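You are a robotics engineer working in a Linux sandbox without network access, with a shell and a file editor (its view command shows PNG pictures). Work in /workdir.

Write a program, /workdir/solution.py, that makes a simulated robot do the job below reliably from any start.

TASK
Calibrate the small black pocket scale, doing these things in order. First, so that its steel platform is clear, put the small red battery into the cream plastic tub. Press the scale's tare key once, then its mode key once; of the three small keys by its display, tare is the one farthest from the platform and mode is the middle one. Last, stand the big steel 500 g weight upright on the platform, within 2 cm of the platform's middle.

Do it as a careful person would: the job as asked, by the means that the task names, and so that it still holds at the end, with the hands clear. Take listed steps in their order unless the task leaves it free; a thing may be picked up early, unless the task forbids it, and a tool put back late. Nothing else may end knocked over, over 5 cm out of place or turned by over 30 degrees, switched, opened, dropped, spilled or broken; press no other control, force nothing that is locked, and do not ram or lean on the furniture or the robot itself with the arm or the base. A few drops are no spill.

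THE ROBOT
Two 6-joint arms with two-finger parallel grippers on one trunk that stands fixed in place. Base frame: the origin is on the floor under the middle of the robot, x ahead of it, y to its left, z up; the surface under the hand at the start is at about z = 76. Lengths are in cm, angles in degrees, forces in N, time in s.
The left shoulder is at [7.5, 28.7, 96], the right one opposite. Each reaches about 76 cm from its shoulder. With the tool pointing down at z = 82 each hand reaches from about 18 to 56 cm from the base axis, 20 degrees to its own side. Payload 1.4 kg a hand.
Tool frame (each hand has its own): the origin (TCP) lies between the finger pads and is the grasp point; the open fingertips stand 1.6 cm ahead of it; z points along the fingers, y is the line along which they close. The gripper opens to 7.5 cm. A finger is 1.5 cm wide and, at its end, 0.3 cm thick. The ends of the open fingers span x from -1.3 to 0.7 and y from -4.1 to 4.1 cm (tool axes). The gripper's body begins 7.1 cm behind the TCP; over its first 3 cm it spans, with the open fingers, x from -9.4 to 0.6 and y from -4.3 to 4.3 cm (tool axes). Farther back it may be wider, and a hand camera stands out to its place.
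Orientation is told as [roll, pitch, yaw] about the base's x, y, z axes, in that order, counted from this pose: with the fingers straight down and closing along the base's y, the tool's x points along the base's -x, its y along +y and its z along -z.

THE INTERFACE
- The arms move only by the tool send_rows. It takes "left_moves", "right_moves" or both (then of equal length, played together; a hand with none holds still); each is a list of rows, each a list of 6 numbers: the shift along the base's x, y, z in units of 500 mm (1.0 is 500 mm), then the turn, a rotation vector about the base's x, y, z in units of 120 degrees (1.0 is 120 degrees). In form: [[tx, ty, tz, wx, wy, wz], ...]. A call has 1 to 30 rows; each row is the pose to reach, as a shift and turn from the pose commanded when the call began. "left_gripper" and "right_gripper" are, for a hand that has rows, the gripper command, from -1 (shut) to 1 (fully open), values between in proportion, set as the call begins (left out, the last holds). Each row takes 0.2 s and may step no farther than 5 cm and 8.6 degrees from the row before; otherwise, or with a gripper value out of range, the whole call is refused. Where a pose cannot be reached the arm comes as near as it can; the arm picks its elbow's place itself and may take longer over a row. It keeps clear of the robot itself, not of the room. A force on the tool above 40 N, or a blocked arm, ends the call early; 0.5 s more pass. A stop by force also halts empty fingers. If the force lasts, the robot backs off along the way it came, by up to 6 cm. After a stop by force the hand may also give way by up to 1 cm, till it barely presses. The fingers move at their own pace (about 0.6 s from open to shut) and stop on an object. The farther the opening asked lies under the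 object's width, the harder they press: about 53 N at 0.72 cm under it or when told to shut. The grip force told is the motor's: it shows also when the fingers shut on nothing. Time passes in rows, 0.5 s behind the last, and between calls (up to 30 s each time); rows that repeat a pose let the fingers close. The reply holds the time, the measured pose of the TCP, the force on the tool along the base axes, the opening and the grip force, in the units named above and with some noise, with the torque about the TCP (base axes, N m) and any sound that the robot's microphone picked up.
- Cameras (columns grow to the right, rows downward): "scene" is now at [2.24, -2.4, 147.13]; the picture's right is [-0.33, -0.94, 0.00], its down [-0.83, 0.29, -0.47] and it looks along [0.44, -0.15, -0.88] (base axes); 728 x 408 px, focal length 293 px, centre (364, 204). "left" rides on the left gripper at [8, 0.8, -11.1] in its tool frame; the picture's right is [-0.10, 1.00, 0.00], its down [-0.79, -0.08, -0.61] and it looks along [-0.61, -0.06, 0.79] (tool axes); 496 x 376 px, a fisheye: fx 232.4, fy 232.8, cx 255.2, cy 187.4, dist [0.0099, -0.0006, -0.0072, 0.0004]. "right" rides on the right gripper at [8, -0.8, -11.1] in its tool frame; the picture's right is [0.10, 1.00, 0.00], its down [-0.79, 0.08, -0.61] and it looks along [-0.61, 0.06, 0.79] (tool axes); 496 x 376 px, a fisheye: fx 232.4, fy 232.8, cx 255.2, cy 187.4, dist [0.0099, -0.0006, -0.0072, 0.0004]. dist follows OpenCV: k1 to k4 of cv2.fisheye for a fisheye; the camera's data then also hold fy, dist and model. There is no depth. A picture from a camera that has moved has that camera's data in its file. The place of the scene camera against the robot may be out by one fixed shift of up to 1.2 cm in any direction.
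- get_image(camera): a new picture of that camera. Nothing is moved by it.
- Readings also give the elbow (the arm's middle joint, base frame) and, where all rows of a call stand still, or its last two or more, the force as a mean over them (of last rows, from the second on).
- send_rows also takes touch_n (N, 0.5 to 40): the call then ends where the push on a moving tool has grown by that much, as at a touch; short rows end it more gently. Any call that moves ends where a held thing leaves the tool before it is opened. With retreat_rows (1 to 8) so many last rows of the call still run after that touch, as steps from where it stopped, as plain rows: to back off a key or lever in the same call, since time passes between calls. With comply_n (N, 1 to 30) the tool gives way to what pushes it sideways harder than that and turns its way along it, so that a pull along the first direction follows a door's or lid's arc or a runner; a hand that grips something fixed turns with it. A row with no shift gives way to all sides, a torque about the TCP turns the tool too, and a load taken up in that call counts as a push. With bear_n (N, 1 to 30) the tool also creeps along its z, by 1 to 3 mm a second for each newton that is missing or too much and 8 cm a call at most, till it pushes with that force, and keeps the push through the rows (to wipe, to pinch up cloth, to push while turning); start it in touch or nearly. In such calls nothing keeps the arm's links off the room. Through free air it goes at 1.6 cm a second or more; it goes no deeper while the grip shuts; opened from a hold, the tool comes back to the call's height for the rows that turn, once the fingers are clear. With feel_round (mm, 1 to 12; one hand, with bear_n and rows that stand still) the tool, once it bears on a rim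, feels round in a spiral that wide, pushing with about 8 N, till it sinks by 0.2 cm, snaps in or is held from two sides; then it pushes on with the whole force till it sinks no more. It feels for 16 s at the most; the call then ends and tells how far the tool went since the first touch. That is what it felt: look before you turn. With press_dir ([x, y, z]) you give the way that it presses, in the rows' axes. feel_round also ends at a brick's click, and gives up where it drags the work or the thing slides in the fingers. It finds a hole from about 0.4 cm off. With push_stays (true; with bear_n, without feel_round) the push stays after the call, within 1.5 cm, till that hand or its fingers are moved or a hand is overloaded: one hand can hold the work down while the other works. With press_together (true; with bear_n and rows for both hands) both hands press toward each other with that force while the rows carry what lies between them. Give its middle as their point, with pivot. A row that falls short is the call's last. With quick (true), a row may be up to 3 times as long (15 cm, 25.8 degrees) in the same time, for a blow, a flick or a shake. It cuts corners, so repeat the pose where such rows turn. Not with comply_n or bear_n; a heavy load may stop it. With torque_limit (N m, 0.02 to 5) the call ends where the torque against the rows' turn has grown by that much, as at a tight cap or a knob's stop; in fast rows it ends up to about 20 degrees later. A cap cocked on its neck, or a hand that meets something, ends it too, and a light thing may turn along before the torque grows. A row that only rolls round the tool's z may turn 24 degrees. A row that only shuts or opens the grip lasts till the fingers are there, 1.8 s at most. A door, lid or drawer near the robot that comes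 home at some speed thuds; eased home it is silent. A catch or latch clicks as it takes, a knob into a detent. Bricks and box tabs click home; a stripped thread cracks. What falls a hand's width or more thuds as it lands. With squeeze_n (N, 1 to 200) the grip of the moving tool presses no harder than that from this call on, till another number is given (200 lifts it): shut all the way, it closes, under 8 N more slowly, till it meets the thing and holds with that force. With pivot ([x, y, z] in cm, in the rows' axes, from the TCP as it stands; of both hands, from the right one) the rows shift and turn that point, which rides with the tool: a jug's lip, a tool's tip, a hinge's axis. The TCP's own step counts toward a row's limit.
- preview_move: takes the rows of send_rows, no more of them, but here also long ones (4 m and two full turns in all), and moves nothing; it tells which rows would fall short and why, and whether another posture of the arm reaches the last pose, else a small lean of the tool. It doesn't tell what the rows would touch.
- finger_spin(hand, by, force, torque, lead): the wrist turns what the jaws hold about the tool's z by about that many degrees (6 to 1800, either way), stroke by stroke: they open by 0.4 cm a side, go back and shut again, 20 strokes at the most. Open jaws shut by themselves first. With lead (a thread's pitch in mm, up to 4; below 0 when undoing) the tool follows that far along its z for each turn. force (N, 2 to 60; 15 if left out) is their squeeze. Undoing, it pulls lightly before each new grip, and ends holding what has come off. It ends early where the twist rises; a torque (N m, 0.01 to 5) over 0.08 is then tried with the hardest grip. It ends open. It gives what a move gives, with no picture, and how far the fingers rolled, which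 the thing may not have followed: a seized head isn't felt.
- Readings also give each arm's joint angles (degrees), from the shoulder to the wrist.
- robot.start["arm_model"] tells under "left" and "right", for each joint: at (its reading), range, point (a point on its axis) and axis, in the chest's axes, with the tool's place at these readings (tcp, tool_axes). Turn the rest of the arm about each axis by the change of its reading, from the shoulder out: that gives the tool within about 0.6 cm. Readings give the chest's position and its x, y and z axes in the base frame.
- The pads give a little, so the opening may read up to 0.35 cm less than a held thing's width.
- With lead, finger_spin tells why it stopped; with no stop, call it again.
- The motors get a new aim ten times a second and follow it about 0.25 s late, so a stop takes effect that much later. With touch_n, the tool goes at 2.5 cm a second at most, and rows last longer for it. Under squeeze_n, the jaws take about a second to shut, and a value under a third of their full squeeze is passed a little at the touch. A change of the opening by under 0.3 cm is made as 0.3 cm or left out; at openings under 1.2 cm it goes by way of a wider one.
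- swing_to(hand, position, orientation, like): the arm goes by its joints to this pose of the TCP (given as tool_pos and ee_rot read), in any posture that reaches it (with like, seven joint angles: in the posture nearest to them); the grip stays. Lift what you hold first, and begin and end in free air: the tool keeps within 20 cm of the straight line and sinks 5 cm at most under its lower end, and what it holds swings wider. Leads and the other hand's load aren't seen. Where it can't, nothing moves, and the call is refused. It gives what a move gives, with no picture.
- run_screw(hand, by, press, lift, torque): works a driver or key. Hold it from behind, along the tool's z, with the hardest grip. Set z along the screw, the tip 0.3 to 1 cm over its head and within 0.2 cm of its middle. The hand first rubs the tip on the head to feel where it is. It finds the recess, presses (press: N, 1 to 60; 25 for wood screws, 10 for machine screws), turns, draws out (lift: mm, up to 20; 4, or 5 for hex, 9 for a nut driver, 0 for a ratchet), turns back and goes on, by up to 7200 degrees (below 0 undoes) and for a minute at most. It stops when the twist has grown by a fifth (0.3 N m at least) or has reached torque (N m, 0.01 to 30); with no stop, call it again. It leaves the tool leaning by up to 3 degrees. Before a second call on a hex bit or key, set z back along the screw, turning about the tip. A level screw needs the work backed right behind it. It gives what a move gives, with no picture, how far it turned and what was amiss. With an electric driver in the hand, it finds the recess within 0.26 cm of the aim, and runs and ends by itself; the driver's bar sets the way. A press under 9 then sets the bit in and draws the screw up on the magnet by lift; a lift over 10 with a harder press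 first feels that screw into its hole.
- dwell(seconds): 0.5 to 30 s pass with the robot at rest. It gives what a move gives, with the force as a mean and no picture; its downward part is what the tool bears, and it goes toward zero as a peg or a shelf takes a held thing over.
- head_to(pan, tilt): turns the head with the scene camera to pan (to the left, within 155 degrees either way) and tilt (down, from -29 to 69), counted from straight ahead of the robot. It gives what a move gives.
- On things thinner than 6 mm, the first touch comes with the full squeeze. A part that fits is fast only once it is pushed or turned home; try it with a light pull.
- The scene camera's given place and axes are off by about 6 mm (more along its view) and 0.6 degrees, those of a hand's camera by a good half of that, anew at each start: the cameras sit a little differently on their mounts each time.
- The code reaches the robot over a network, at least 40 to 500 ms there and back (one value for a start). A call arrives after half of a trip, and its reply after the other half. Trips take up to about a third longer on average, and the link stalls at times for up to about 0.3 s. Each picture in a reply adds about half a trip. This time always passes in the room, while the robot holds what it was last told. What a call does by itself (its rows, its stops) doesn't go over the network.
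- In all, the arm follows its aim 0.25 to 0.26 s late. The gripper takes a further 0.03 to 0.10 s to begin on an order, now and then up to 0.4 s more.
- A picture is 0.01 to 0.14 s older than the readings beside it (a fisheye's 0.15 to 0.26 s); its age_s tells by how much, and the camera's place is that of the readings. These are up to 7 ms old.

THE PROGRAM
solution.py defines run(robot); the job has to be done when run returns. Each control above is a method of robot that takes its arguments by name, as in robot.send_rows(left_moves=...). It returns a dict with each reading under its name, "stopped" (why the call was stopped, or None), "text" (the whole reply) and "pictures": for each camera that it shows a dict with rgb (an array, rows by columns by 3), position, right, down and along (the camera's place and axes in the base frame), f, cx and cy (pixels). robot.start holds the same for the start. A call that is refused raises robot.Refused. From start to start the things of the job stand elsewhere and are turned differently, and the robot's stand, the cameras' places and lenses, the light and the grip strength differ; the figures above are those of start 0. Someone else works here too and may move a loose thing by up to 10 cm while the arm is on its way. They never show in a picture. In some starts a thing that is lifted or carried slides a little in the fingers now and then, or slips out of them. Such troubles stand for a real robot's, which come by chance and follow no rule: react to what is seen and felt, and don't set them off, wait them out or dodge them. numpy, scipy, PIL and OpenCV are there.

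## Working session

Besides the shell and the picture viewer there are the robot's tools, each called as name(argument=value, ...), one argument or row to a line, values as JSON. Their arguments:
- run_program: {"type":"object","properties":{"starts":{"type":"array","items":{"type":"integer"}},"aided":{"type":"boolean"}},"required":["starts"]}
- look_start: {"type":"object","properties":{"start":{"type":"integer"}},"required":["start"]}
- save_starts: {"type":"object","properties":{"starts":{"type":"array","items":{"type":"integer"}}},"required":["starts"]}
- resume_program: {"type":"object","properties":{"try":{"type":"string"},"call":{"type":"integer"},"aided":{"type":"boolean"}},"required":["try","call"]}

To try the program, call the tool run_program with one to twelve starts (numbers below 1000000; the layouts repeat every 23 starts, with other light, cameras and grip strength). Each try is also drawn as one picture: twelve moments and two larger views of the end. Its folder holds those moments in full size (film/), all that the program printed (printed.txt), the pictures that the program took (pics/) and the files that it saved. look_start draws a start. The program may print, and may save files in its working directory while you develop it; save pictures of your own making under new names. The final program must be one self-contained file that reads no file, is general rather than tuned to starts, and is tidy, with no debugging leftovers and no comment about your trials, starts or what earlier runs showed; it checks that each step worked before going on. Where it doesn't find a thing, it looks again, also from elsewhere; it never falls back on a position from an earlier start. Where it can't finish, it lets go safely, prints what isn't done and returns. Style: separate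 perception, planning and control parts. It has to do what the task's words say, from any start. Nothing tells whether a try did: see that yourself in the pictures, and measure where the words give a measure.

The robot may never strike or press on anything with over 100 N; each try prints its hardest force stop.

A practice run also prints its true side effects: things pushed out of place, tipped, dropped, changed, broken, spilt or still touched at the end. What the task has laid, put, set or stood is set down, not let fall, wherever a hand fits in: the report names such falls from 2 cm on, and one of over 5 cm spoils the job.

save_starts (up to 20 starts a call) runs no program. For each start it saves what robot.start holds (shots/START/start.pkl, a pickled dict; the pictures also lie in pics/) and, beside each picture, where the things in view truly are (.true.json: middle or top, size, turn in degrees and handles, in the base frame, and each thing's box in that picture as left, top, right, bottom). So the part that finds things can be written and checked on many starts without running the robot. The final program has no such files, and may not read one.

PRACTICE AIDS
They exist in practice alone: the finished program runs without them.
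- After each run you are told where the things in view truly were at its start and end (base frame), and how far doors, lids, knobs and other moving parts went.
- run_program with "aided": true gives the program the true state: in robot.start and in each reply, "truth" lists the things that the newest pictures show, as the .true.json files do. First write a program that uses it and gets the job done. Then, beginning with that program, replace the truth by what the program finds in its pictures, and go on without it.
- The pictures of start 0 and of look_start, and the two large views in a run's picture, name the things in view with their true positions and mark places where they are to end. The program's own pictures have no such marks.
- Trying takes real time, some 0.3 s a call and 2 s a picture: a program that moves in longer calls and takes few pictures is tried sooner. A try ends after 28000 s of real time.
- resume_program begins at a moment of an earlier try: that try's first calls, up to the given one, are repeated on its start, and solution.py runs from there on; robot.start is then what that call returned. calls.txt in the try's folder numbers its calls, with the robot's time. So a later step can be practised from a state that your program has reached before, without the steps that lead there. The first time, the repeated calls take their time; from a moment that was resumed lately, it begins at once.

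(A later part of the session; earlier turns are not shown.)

run_program(
  starts=[127,128,129,130,131,132,133,134,135,136,137],
)

```text
start 127: the program ran to its end; ended at 184 s after 102 calls; force stops 0; side effects: none; picture: runs/044_start127/film.png
truly, at the start (base frame, cm): battery middle [43.9, -2.2, 78.5], turned 62.0 degrees; spent battery tub middle [49.6, 16.2, 79.0], turned 20.0 degrees; calibration weight middle [54.0, -28.7, 79.3], turned -79.0 degrees; pocket scale platform top [49.9, -5.0, 78.1], turned -90.0 degrees; pocket scale middle [48.5, -5.0, 77.1], turned -90.0 degrees; tester slider middle [59.4, -38.7, 77.7], slid to 0.0 (shut 0.0, open 2.0); weighing dish middle [60.5, 22.5, 77.1], turned -90.0 degrees
truly, at the end (base frame, cm): battery middle [49.9, 16.5, 76.9], turned 159.0 degrees; spent battery tub middle [49.5, 16.1, 79.0], turned 20.0 degrees; tare key middle [44.0, -7.2, 77.9], slid to -0.0 (shut 0.0, open 0.1); mode key middle [44.7, -7.2, 77.9], slid to -0.0 (shut 0.0, open 0.1); calibration weight middle [50.2, -5.1, 81.4], turned -79.0 degrees; pocket scale platform top [50.3, -5.1, 78.1], turned -89.0 degrees; power key middle [45.3, -7.2, 77.9], slid to -0.0 (shut 0.0, open 0.1); tester slider middle [59.4, -38.7, 77.7], slid to 0.0 (shut 0.0, open 2.0); pocket scale middle [48.9, -5.2, 77.1], turned -89.0 degrees; battery tester middle [61.6, -42.0, 77.0], turned -90.0 degrees; weighing dish middle [60.5, 22.5, 77.1], turned -90.0 degrees
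truly, parts that move: tester slider slides from 0 (shut) to 20 (open) mm: 0 at the start, 0 to 0 on the way, 0 at the end; left work table drawer slides from 0 (shut) to 661 (open) mm: 0 at the start, 0 to 0 on the way, 0 at the end; tare key slides from 0 (shut) to 1 (open) mm: -0 at the start, -0 to -0 on the way, -0 at the end; mode key slides from 0 (shut) to 1 (open) mm: -0 at the start, -0 to -0 on the way, -0 at the end; power key slides from 0 (shut) to 1 (open) mm: -0 at the start, -0 to -0 on the way, -0 at the end; right work table drawer slides from 0 (shut) to 661 (open) mm: 0 at the start, 0 to 0 on the way, 0 at the end; case hook turns from 0 (shut) to 70 (open) degrees: 0 at the start, 0 to 0 on the way, 0 at the end; weight case lid turns from 0 (shut) to 92 (open) degrees: -0 at the start, -0 to -0 on the way, -0 at the end
The job is done.

start 128: the program ran to its end; ended at 204 s after 103 calls; force stops 0; side effects: none; picture: runs/044_start128/film.png
truly, at the start (base frame, cm): battery middle [47.4, 1.8, 78.6], turned 158.0 degrees; spent battery tub middle [43.1, 19.0, 79.0], turned -146.0 degrees; calibration weight middle [48.3, -9.6, 79.3], turned 36.0 degrees; pocket scale platform top [44.9, 0.0, 78.1], turned -90.0 degrees; pocket scale middle [43.5, 0.0, 77.1], turned -90.0 degrees; weighing dish middle [55.5, 27.5, 77.1], turned -90.0 degrees; tester slider middle [54.4, -33.7, 77.7], slid to 0.0 (shut 0.0, open 2.0); small weighing dish middle [65.0, 27.5, 76.8], turned -90.0 degrees
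truly, at the end (base frame, cm): battery middle [42.9, 19.3, 76.9], turned 166.0 degrees; spent battery tub middle [43.1, 19.0, 79.0], turned -146.0 degrees; tare key middle [38.6, -2.0, 77.9], slid to -0.0 (shut 0.0, open 0.1); mode key middle [39.3, -2.0, 77.9], slid to -0.0 (shut 0.0, open 0.1); calibration weight middle [44.6, 0.1, 81.4], turned 7.0 degrees; pocket scale platform top [44.9, 0.0, 78.1], turned -90.0 degrees; tester slider middle [54.4, -33.7, 77.7], slid to 0.0 (shut 0.0, open 2.0); weighing dish middle [55.5, 27.5, 77.1], turned -90.0 degrees; battery tester middle [56.6, -37.0, 77.0], turned -90.0 degrees; power key middle [39.9, -2.0, 77.9], slid to -0.0 (shut 0.0, open 0.1); wash bowl middle [40.0, -65.5, 78.8], turned -90.0 degrees; pocket scale middle [43.5, 0.0, 77.1], turned -90.0 degrees; teaspoon middle [60.0, 47.0, 76.7], turned -82.0 degrees; battery middle [63.0, -46.2, 76.9], turned 0.0 degrees
truly, parts that move: tester slider slides from 0 (shut) to 20 (open) mm: 0 at the start, 0 to 0 on the way, 0 at the end; left work table drawer slides from 0 (shut) to 661 (open) mm: 0 at the start, 0 to 0 on the way, 0 at the end; tare key slides from 0 (shut) to 1 (open) mm: -0 at the start, -0 to -0 on the way, -0 at the end; mode key slides from 0 (shut) to 1 (open) mm: -0 at the start, -0 to -0 on the way, -0 at the end; power key slides from 0 (shut) to 1 (open) mm: -0 at the start, -0 to -0 on the way, -0 at the end; right work table drawer slides from 0 (shut) to 661 (open) mm: 0 at the start, 0 to 0 on the way, 0 at the end; case hook turns from 0 (shut) to 70 (open) degrees: 0 at the start, 0 to 0 on the way, 0 at the end; tester needle turns from -44 (shut) to 46 (open) degrees: -44 at the start, -44 to -44 on the way, -44 at the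 end
The job is done.

start 129: the program ran to its end; ended at 198 s after 115 calls; force stops 0; side effects: none; picture: runs/044_start129/film.png
truly, at the start (base frame, cm): battery middle [45.1, 2.0, 78.6], turned -177.0 degrees; spent battery tub middle [38.2, 15.3, 79.0], turned 18.0 degrees; calibration weight middle [50.5, -18.8, 79.3], turned 152.0 degrees; pocket scale platform top [49.9, 0.0, 78.1], turned -90.0 degrees; pocket scale middle [48.5, 0.0, 77.1], turned -90.0 degrees
truly, at the end (base frame, cm): battery middle [37.6, 15.6, 76.9], turned 156.0 degrees; spent battery tub middle [38.1, 15.3, 79.0], turned 19.0 degrees; calibration weight middle [49.7, -0.1, 81.4], turned 154.0 degrees; pocket scale platform top [49.9, 0.0, 78.1], turned -90.0 degrees; tester slider middle [59.4, -33.7, 77.7], slid to 0.0 (shut 0.0, open 2.0); weighing dish middle [60.5, 27.5, 77.1], turned -90.0 degrees; battery tester middle [61.6, -37.0, 77.0], turned -90.0 degrees; wash bowl middle [45.0, -65.5, 78.8], turned -90.0 degrees
truly, parts that move: tester slider slides from 0 (shut) to 20 (open) mm: 0 at the start, 0 to 0 on the way, 0 at the end; left work table drawer slides from 0 (shut) to 661 (open) mm: 0 at the start, 0 to 0 on the way, 0 at the end; right work table drawer slides from 0 (shut) to 661 (open) mm: 0 at the start, 0 to 0 on the way, 0 at the end; tare key slides from 0 (shut) to 1 (open) mm: -0 at the start, -0 to -0 on the way, -0 at the end; mode key slides from 0 (shut) to 1 (open) mm: -0 at the start, -0 to -0 on the way, -0 at the end; power key slides from 0 (shut) to 1 (open) mm: -0 at the start, -0 to -0 on the way, -0 at the end; case hook turns from 0 (shut) to 70 (open) degrees: 0 at the start, 0 to 0 on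 the way, 0 at the end
The job is done.

start 130: the program ran to its end; ended at 214 s after 114 calls; force stops 0; side effects: none; picture: runs/044_start130/film.png
truly, at the start (base frame, cm): battery middle [41.3, 1.8, 78.5], turned -7.0 degrees; spent battery tub middle [34.8, 23.7, 79.0], turned -49.0 degrees; calibration weight middle [40.4, -20.1, 79.3], turned 86.0 degrees; pocket scale platform top [44.9, 5.0, 78.1], turned -90.0 degrees; pocket scale middle [43.5, 5.0, 77.1], turned -90.0 degrees; weighing dish middle [55.5, 32.5, 77.1], turned -90.0 degrees; tester slider middle [54.4, -28.7, 77.7], slid to 0.0 (shut 0.0, open 2.0)
truly, at the end (base frame, cm): battery middle [34.8, 23.4, 76.9], turned -13.0 degrees; spent battery tub middle [34.8, 23.7, 79.0], turned -49.0 degrees; tare key middle [38.6, 3.0, 77.9], slid to -0.0 (shut 0.0, open 0.1); mode key middle [39.3, 3.0, 77.9], slid to -0.0 (shut 0.0, open 0.1); calibration weight middle [44.6, 5.1, 81.4], turned 64.0 degrees; pocket scale platform top [44.9, 5.0, 78.1], turned -90.0 degrees; tester slider middle [54.4, -28.7, 77.7], slid to 0.0 (shut 0.0, open 2.0); battery tester middle [56.6, -32.0, 77.0], turned -90.0 degrees; weighing dish middle [55.5, 32.5, 77.1], turned -90.0 degrees; wash bowl middle [40.0, -60.5, 78.8], turned -90.0 degrees; power key middle [39.9, 3.0, 77.9], slid to -0.0 (shut 0.0, open 0.1); pocket scale middle [43.5, 5.0, 77.1], turned -90.0 degrees; battery middle [63.0, -41.2, 76.9], turned 0.0 degrees; battery middle [63.0, -43.7, 76.9], turned 0.0 degrees; battery tray middle [63.0, -45.0, 76.6], turned -90.0 degrees
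truly, parts that move: tester slider slides from 0 (shut) to 20 (open) mm: 0 at the start, 0 to 0 on the way, 0 at the end; left work table drawer slides from 0 (shut) to 661 (open) mm: 0 at the start, 0 to 0 on the way, 0 at the end; right work table drawer slides from 0 (shut) to 661 (open) mm: 0 at the start, 0 to 0 on the way, 0 at the end; tare key slides from 0 (shut) to 1 (open) mm: -0 at the start, -0 to -0 on the way, -0 at the end; mode key slides from 0 (shut) to 1 (open) mm: -0 at the start, -0 to -0 on the way, -0 at the end; power key slides from 0 (shut) to 1 (open) mm: -0 at the start, -0 to -0 on the way, -0 at the end; tester needle turns from -44 (shut) to 46 (open) degrees: -44 at the start, -44 to -44 on the way, -44 at the end; case hook turns from 0 (shut) to 70 (open) degrees: 0 at the start, 0 to 0 on the way, 0 at the end
The job is done.

start 131: the program ran to its end; ended at 200 s after 113 calls; force stops 0; side effects: none; picture: runs/044_start131/film.png
truly, at the start (base frame, cm): battery middle [42.6, 2.5, 78.6], turned -134.0 degrees; spent battery tub middle [39.1, 19.8, 79.0], turned 153.0 degrees; calibration weight middle [47.1, -17.3, 79.3], turned 177.0 degrees; pocket scale platform top [44.9, 5.0, 78.1], turned -90.0 degrees; pocket scale middle [43.5, 5.0, 77.1], turned -90.0 degrees; weighing dish middle [55.5, 32.5, 77.1], turned -90.0 degrees; tester slider middle [54.5, -28.7, 77.7], slid to 0.0 (shut 0.0, open 2.0)
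truly, at the end (base frame, cm): battery middle [39.1, 19.8, 76.9], turned 162.0 degrees; spent battery tub middle [39.1, 19.8, 79.0], turned 153.0 degrees; tare key middle [38.6, 3.0, 77.9], slid to -0.0 (shut 0.0, open 0.1); mode key middle [39.3, 3.0, 77.9], slid to -0.0 (shut 0.0, open 0.1); calibration weight middle [44.8, 5.1, 81.4], turned 160.0 degrees; pocket scale platform top [44.9, 5.0, 78.1], turned -90.0 degrees; tester slider middle [54.5, -28.7, 77.7], slid to 0.0 (shut 0.0, open 2.0); weighing dish middle [55.5, 32.5, 77.1], turned -90.0 degrees; wash bowl middle [40.0, -60.5, 78.8], turned -90.0 degrees; battery tester middle [56.6, -32.0, 77.0], turned -90.0 degrees; power key middle [39.9, 3.0, 77.9], slid to -0.0 (shut 0.0, open 0.1); pocket scale middle [43.5, 5.0, 77.1], turned -90.0 degrees
truly, parts that move: tester slider slides from 0 (shut) to 20 (open) mm: 0 at the start, 0 to 0 on the way, 0 at the end; left work table drawer slides from 0 (shut) to 661 (open) mm: 0 at the start, 0 to 0 on the way, 0 at the end; right work table drawer slides from 0 (shut) to 661 (open) mm: 0 at the start, 0 to 0 on the way, 0 at the end; tare key slides from 0 (shut) to 1 (open) mm: -0 at the start, -0 to -0 on the way, -0 at the end; mode key slides from 0 (shut) to 1 (open) mm: -0 at the start, -0 to -0 on the way, -0 at the end; power key slides from 0 (shut) to 1 (open) mm: -0 at the start, -0 to -0 on the way, -0 at the end; case hook turns from 0 (shut) to 70 (open) degrees: 0 at the start, 0 to 0 on the way, 0 at the end
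The job is done.

start 132: the program ran to its end; ended at 189 s after 128 calls; force stops 0; side effects: none; picture: runs/044_start132/film.png
truly, at the start (base frame, cm): battery middle [39.0, -3.6, 78.6], turned -64.0 degrees; spent battery tub middle [36.6, 6.3, 79.0], turned -167.0 degrees; calibration weight middle [38.1, -26.6, 79.3], turned -135.0 degrees; pocket scale platform top [39.9, -5.0, 78.1], turned -90.0 degrees; pocket scale middle [38.5, -5.0, 77.1], turned -90.0 degrees; tester slider middle [49.4, -38.7, 77.7], slid to 0.0 (shut 0.0, open 2.0); weighing dish middle [50.5, 22.5, 77.1], turned -90.0 degrees; battery tester middle [51.6, -42.0, 77.0], turned -90.0 degrees; woven mat middle [63.0, -7.0, 76.1], its own corners [[46.5, 16.0, 76.1], [46.5, -30.0, 76.1], [79.5, -30.0, 76.1], [79.5, 16.0, 76.1]], 100% lying open; small weighing dish middle [60.0, 22.5, 76.8], turned -90.0 degrees
truly, at the end (base frame, cm): battery middle [36.3, 6.8, 76.9], turned -32.0 degrees; spent battery tub middle [36.6, 6.4, 79.0], turned -166.0 degrees; tare key middle [33.6, -7.0, 77.9], slid to -0.0 (shut 0.0, open 0.1); calibration weight middle [39.6, -5.0, 81.4], turned -143.0 degrees; pocket scale platform top [39.9, -5.0, 78.1], turned -90.0 degrees; tester slider middle [49.4, -38.7, 77.7], slid to 0.0 (shut 0.0, open 2.0); weighing dish middle [50.5, 22.5, 77.1], turned -90.0 degrees; battery tester middle [51.6, -42.0, 77.0], turned -90.0 degrees; pocket scale middle [38.5, -5.0, 77.1], turned -90.0 degrees; teaspoon middle [55.0, 42.0, 76.7], turned -82.0 degrees; lid middle [65.0, 34.0, 84.2], turned -82.0 degrees; small weighing dish middle [60.0, 22.5, 76.8], turned -90.0 degrees; battery middle [58.0, -51.2, 76.9], turned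 0.0 degrees; lentil jar middle [65.0, 34.0, 80.3], turned -82.0 degrees; battery middle [58.0, -53.7, 76.9], turned 0.0 degrees
truly, parts that move: tester slider slides from 0 (shut) to 20 (open) mm: 0 at the start, 0 to 0 on the way, 0 at the end; tare key slides from 0 (shut) to 1 (open) mm: -0 at the start, -0 to -0 on the way, -0 at the end; mode key slides from 0 (shut) to 1 (open) mm: -0 at the start, -0 to -0 on the way, -0 at the end; power key slides from 0 (shut) to 1 (open) mm: -0 at the start, -0 to -0 on the way, -0 at the end; case hook turns from 0 (shut) to 70 (open) degrees: 0 at the start, 0 to 0 on the way, 0 at the end
The job is done.

start 133: the program ran to its end; ended at 205 s after 122 calls; force stops 0; side effects: none; picture: runs/044_start133/film.png
truly, at the start (base frame, cm): battery middle [41.5, 2.7, 78.6], turned -17.0 degrees; spent battery tub middle [37.8, 10.4, 79.0], turned 172.0 degrees; calibration weight middle [45.0, -21.0, 79.3], turned 13.0 degrees; pocket scale platform top [44.9, 0.0, 78.1], turned -90.0 degrees; pocket scale middle [43.5, 0.0, 77.1], turned -90.0 degrees; tester slider middle [54.4, -33.7, 77.7], slid to 0.0 (shut 0.0, open 2.0); battery tester middle [56.6, -37.0, 77.0], turned -90.0 degrees; weighing dish middle [55.5, 27.5, 77.1], turned -90.0 degrees
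truly, at the end (base frame, cm): battery middle [37.7, 11.1, 76.9], turned -26.0 degrees; spent battery tub middle [37.7, 10.7, 79.0], turned 170.0 degrees; calibration weight middle [44.6, 0.1, 81.4], turned -14.0 degrees; pocket scale platform top [44.9, 0.0, 78.1], turned -90.0 degrees; tester slider middle [54.4, -33.7, 77.7], slid to 0.0 (shut 0.0, open 2.0); battery tester middle [56.6, -37.0, 77.0], turned -90.0 degrees; weighing dish middle [55.5, 27.5, 77.1], turned -90.0 degrees; wash bowl middle [40.0, -65.5, 78.8], turned -90.0 degrees; pocket scale middle [43.5, 0.0, 77.1], turned -90.0 degrees; teaspoon middle [60.0, 47.0, 76.7], turned -82.0 degrees
truly, parts that move: tester slider slides from 0 (shut) to 20 (open) mm: 0 at the start, 0 to 0 on the way, 0 at the end; left work table drawer slides from 0 (shut) to 661 (open) mm: 0 at the start, 0 to 0 on the way, 0 at the end; right work table drawer slides from 0 (shut) to 661 (open) mm: 0 at the start, 0 to 0 on the way, 0 at the end; tare key slides from 0 (shut) to 1 (open) mm: -0 at the start, -0 to -0 on the way, -0 at the end; mode key slides from 0 (shut) to 1 (open) mm: -0 at the start, -0 to -0 on the way, -0 at the end; power key slides from 0 (shut) to 1 (open) mm: -0 at the start, -0 to -0 on the way, -0 at the end; case hook turns from 0 (shut) to 70 (open) degrees: 0 at the start, 0 to 0 on the way, 0 at the end; tester needle turns from -44 (shut) to 46 (open) degrees: -44 at the start, -44 to -44 on the way, -44 at the end
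Trouble: the thing under the hand has moved.
The job is done.

start 134: the program ran to its end; ended at 184 s after 105 calls; force stops 0; side effects: none; picture: runs/044_start134/film.png
truly, at the start (base frame, cm): battery middle [55.6, 1.0, 78.6], turned 167.0 degrees; spent battery tub middle [46.5, 16.3, 79.0], turned -147.0 degrees; calibration weight middle [52.3, -16.0, 79.3], turned -49.0 degrees; pocket scale platform top [54.9, 0.0, 78.1], turned -90.0 degrees; pocket scale middle [53.5, 0.0, 77.1], turned -90.0 degrees; weighing dish middle [65.5, 27.5, 77.1], turned -90.0 degrees
truly, at the end (base frame, cm): battery middle [46.1, 16.4, 76.9], turned 166.0 degrees; spent battery tub middle [46.4, 16.3, 79.0], turned -147.0 degrees; calibration weight middle [54.2, -0.2, 81.4], turned -67.0 degrees; pocket scale platform top [54.9, 0.0, 78.1], turned -90.0 degrees
truly, parts that move: tester slider slides from 0 (shut) to 20 (open) mm: 0 at the start, 0 to 0 on the way, 0 at the end; left work table drawer slides from 0 (shut) to 661 (open) mm: 0 at the start, 0 to 0 on the way, 0 at the end; tare key slides from 0 (shut) to 1 (open) mm: -0 at the start, -0 to -0 on the way, -0 at the end; mode key slides from 0 (shut) to 1 (open) mm: -0 at the start, -0 to -0 on the way, -0 at the end; power key slides from 0 (shut) to 1 (open) mm: -0 at the start, -0 to -0 on the way, -0 at the end; right work table drawer slides from 0 (shut) to 661 (open) mm: 0 at the start, 0 to 0 on the way, 0 at the end; case hook turns from 0 (shut) to 70 (open) degrees: 0 at the start, 0 to 0 on the way, 0 at the end
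The job is done.

start 135: the program ran to its end; ended at 176 s after 115 calls; force stops 0; side effects: none; picture: runs/044_start135/film.png
truly, at the start (base frame, cm): battery middle [36.9, -3.5, 78.6], turned 176.0 degrees; spent battery tub middle [31.1, 6.3, 79.0], turned 145.0 degrees; calibration weight middle [43.4, -14.7, 79.3], turned 37.0 degrees; pocket scale platform top [39.9, -5.0, 78.1], turned -90.0 degrees; pocket scale middle [38.5, -5.0, 77.1], turned -90.0 degrees; tester slider middle [49.4, -38.7, 77.7], slid to 0.0 (shut 0.0, open 2.0); weighing dish middle [50.5, 22.5, 77.1], turned -90.0 degrees; battery tester middle [51.6, -42.0, 77.0], turned -90.0 degrees; woven mat middle [63.0, -7.0, 76.1], its own corners [[46.5, 16.0, 76.1], [46.5, -30.0, 76.1], [79.5, -30.0, 76.1], [79.5, 16.0, 76.1]], 100% lying open
truly, at the end (base frame, cm): battery middle [31.2, 7.0, 76.9], turned 137.0 degrees; spent battery tub middle [31.1, 6.6, 79.0], turned 144.0 degrees; calibration weight middle [39.7, -5.4, 81.4], turned 14.0 degrees; pocket scale platform top [39.9, -5.4, 78.1], turned -87.0 degrees; tester slider middle [49.4, -38.7, 77.7], slid to 0.0 (shut 0.0, open 2.0); battery tester middle [51.6, -42.0, 77.0], turned -90.0 degrees; weighing dish middle [50.5, 22.5, 77.1], turned -90.0 degrees; pocket scale middle [38.5, -5.5, 77.1], turned -87.0 degrees; teaspoon middle [55.0, 42.0, 76.7], turned -82.0 degrees; lid middle [65.0, 34.0, 84.2], turned -82.0 degrees; small weighing dish middle [60.0, 22.5, 76.8], turned -90.0 degrees; battery middle [58.0, -53.7, 76.9], turned 0.0 degrees
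truly, parts that move: tester slider slides from 0 (shut) to 20 (open) mm: 0 at the start, 0 to 0 on the way, 0 at the end; tare key slides from 0 (shut) to 1 (open) mm: -0 at the start, -0 to -0 on the way, -0 at the end; mode key slides from 0 (shut) to 1 (open) mm: -0 at the start, -0 to -0 on the way, -0 at the end; power key slides from 0 (shut) to 1 (open) mm: -0 at the start, -0 to -0 on the way, -0 at the end; case hook turns from 0 (shut) to 70 (open) degrees: 0 at the start, 0 to 0 on the way, 0 at the end; tester needle turns from -44 (shut) to 46 (open) degrees: -44 at the start, -44 to -44 on the way, -44 at the end
The job is done.

start 136: the program ran to its end; ended at 198 s after 114 calls; force stops 0; side effects: none; picture: runs/044_start136/film.png
truly, at the start (base frame, cm): battery middle [37.7, 0.3, 78.6], turned 155.0 degrees; spent battery tub middle [33.2, 11.8, 79.0], turned -37.0 degrees; calibration weight middle [40.6, -20.0, 79.3], turned -10.0 degrees; pocket scale platform top [39.9, 0.0, 78.1], turned -90.0 degrees; pocket scale middle [38.5, 0.0, 77.1], turned -90.0 degrees; weighing dish middle [50.5, 27.5, 77.1], turned -90.0 degrees; tester slider middle [49.4, -33.7, 77.7], slid to 0.0 (shut 0.0, open 2.0); battery tester middle [51.6, -37.0, 77.0], turned -90.0 degrees; small weighing dish middle [60.0, 27.5, 76.8], turned -90.0 degrees; woven mat middle [63.0, -2.0, 76.1], its own corners [[46.5, 21.0, 76.1], [46.5, -25.0, 76.1], [79.5, -25.0, 76.1], [79.5, 21.0, 76.1]], 100% lying open
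truly, at the end (base frame, cm): battery middle [32.8, 12.5, 76.9], turned 154.0 degrees; spent battery tub middle [33.1, 12.1, 79.0], turned -36.0 degrees; calibration weight middle [39.5, -0.1, 81.4], turned -26.0 degrees; pocket scale platform top [39.9, 0.0, 78.1], turned -90.0 degrees; tester slider middle [49.4, -33.7, 77.7], slid to 0.0 (shut 0.0, open 2.0); battery tester middle [51.6, -37.0, 77.0], turned -90.0 degrees; weighing dish middle [50.5, 27.5, 77.1], turned -90.0 degrees; pocket scale middle [38.5, 0.0, 77.1], turned -90.0 degrees; teaspoon middle [55.0, 47.0, 76.7], turned -82.0 degrees; wash bowl middle [35.0, -65.5, 78.8], turned -90.0 degrees; small weighing dish middle [60.0, 27.5, 76.8], turned -90.0 degrees; battery tray middle [58.0, -50.0, 76.6], turned -90.0 degrees; lid middle [65.0, 39.0, 84.2], turned -82.0 degrees
truly, parts that move: tester slider slides from 0 (shut) to 20 (open) mm: 0 at the start, 0 to 0 on the way, 0 at the end; tare key slides from 0 (shut) to 1 (open) mm: -0 at the start, -0 to -0 on the way, -0 at the end; mode key slides from 0 (shut) to 1 (open) mm: -0 at the start, -0 to -0 on the way, -0 at the end; power key slides from 0 (shut) to 1 (open) mm: -0 at the start, -0 to -0 on the way, -0 at the end; case hook turns from 0 (shut) to 70 (open) degrees: 0 at the start, 0 to 0 on the way, 0 at the end; weight case lid turns from 0 (shut) to 92 (open) degrees: -0 at the start, -0 to -0 on the way, -0 at the end
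The job is done.

start 137: the program ran to its end; ended at 188 s after 174 calls; force stops 0; side effects: none; picture: runs/044_start137/film.png
truly, at the start (base frame, cm): battery middle [36.7, 0.0, 78.6], turned 141.0 degrees; spent battery tub middle [36.9, 13.2, 79.0], turned 95.0 degrees; calibration weight middle [37.6, -19.1, 79.3], turned -140.0 degrees; pocket scale platform top [39.9, 0.0, 78.1], turned -90.0 degrees; pocket scale middle [38.5, 0.0, 77.1], turned -90.0 degrees; tester slider middle [49.4, -33.7, 77.7], slid to 0.0 (shut 0.0, open 2.0); weighing dish middle [50.5, 27.5, 77.1], turned -90.0 degrees; battery tester middle [51.6, -37.0, 77.0], turned -90.0 degrees; woven mat middle [63.0, -2.0, 76.1], its own corners [[46.5, 21.0, 76.1], [46.5, -25.0, 76.1], [79.5, -25.0, 76.1], [79.5, 21.0, 76.1]], 100% lying open
truly, at the end (base frame, cm): battery middle [36.6, 13.3, 76.9], turned 149.0 degrees; spent battery tub middle [36.9, 13.2, 79.0], turned 95.0 degrees; calibration weight middle [39.6, 0.1, 81.4], turned -175.0 degrees; pocket scale platform top [39.9, 0.0, 78.1], turned -90.0 degrees; tester slider middle [49.4, -33.7, 77.7], slid to 0.0 (shut 0.0, open 2.0); weighing dish middle [50.5, 27.5, 77.1], turned -90.0 degrees; battery tester middle [51.6, -37.0, 77.0], turned -90.0 degrees; teaspoon middle [55.0, 47.0, 76.7], turned -82.0 degrees; pocket scale middle [38.5, 0.0, 77.1], turned -90.0 degrees; wash bowl middle [35.0, -65.5, 78.8], turned -90.0 degrees; small weighing dish middle [60.0, 27.5, 76.8], turned -90.0 degrees; lid middle [65.0, 39.0, 84.2], turned -82.0 degrees; battery tray middle [58.0, -50.0, 76.6], turned -90.0 degrees; lentil jar middle [65.0, 39.0, 80.3], turned -82.0 degrees
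truly, parts that move: tester slider slides from 0 (shut) to 20 (open) mm: 0 at the start, 0 to 0 on the way, 0 at the end; tare key slides from 0 (shut) to 1 (open) mm: -0 at the start, -0 to -0 on the way, -0 at the end; mode key slides from 0 (shut) to 1 (open) mm: -0 at the start, -0 to -0 on the way, -0 at the end; power key slides from 0 (shut) to 1 (open) mm: -0 at the start, -0 to -0 on the way, -0 at the end; case hook turns from 0 (shut) to 70 (open) degrees: 0 at the start, 0 to 0 on the way, 0 at the end
Trouble: the thing under the hand has moved.
The job is done.
```

```bash
cd /workdir && python dispf.py 044; cmp solution.py runs/044_start137/solution.py && echo same; grep -c -E "_Rec|pickle|open\(" solution.py
```

```text
same
0
```

View /workdir/v/a.png

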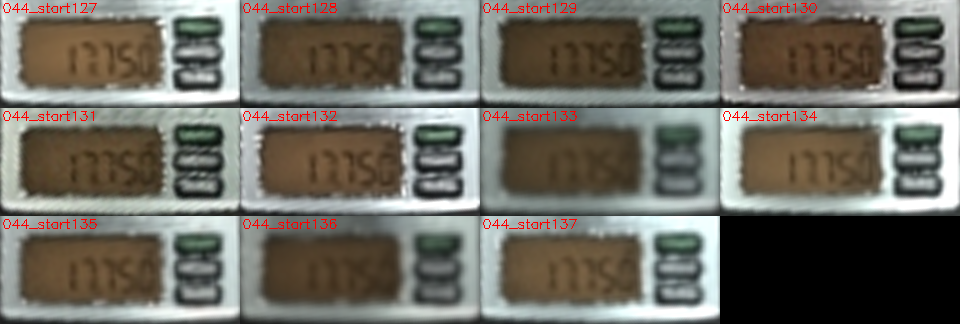

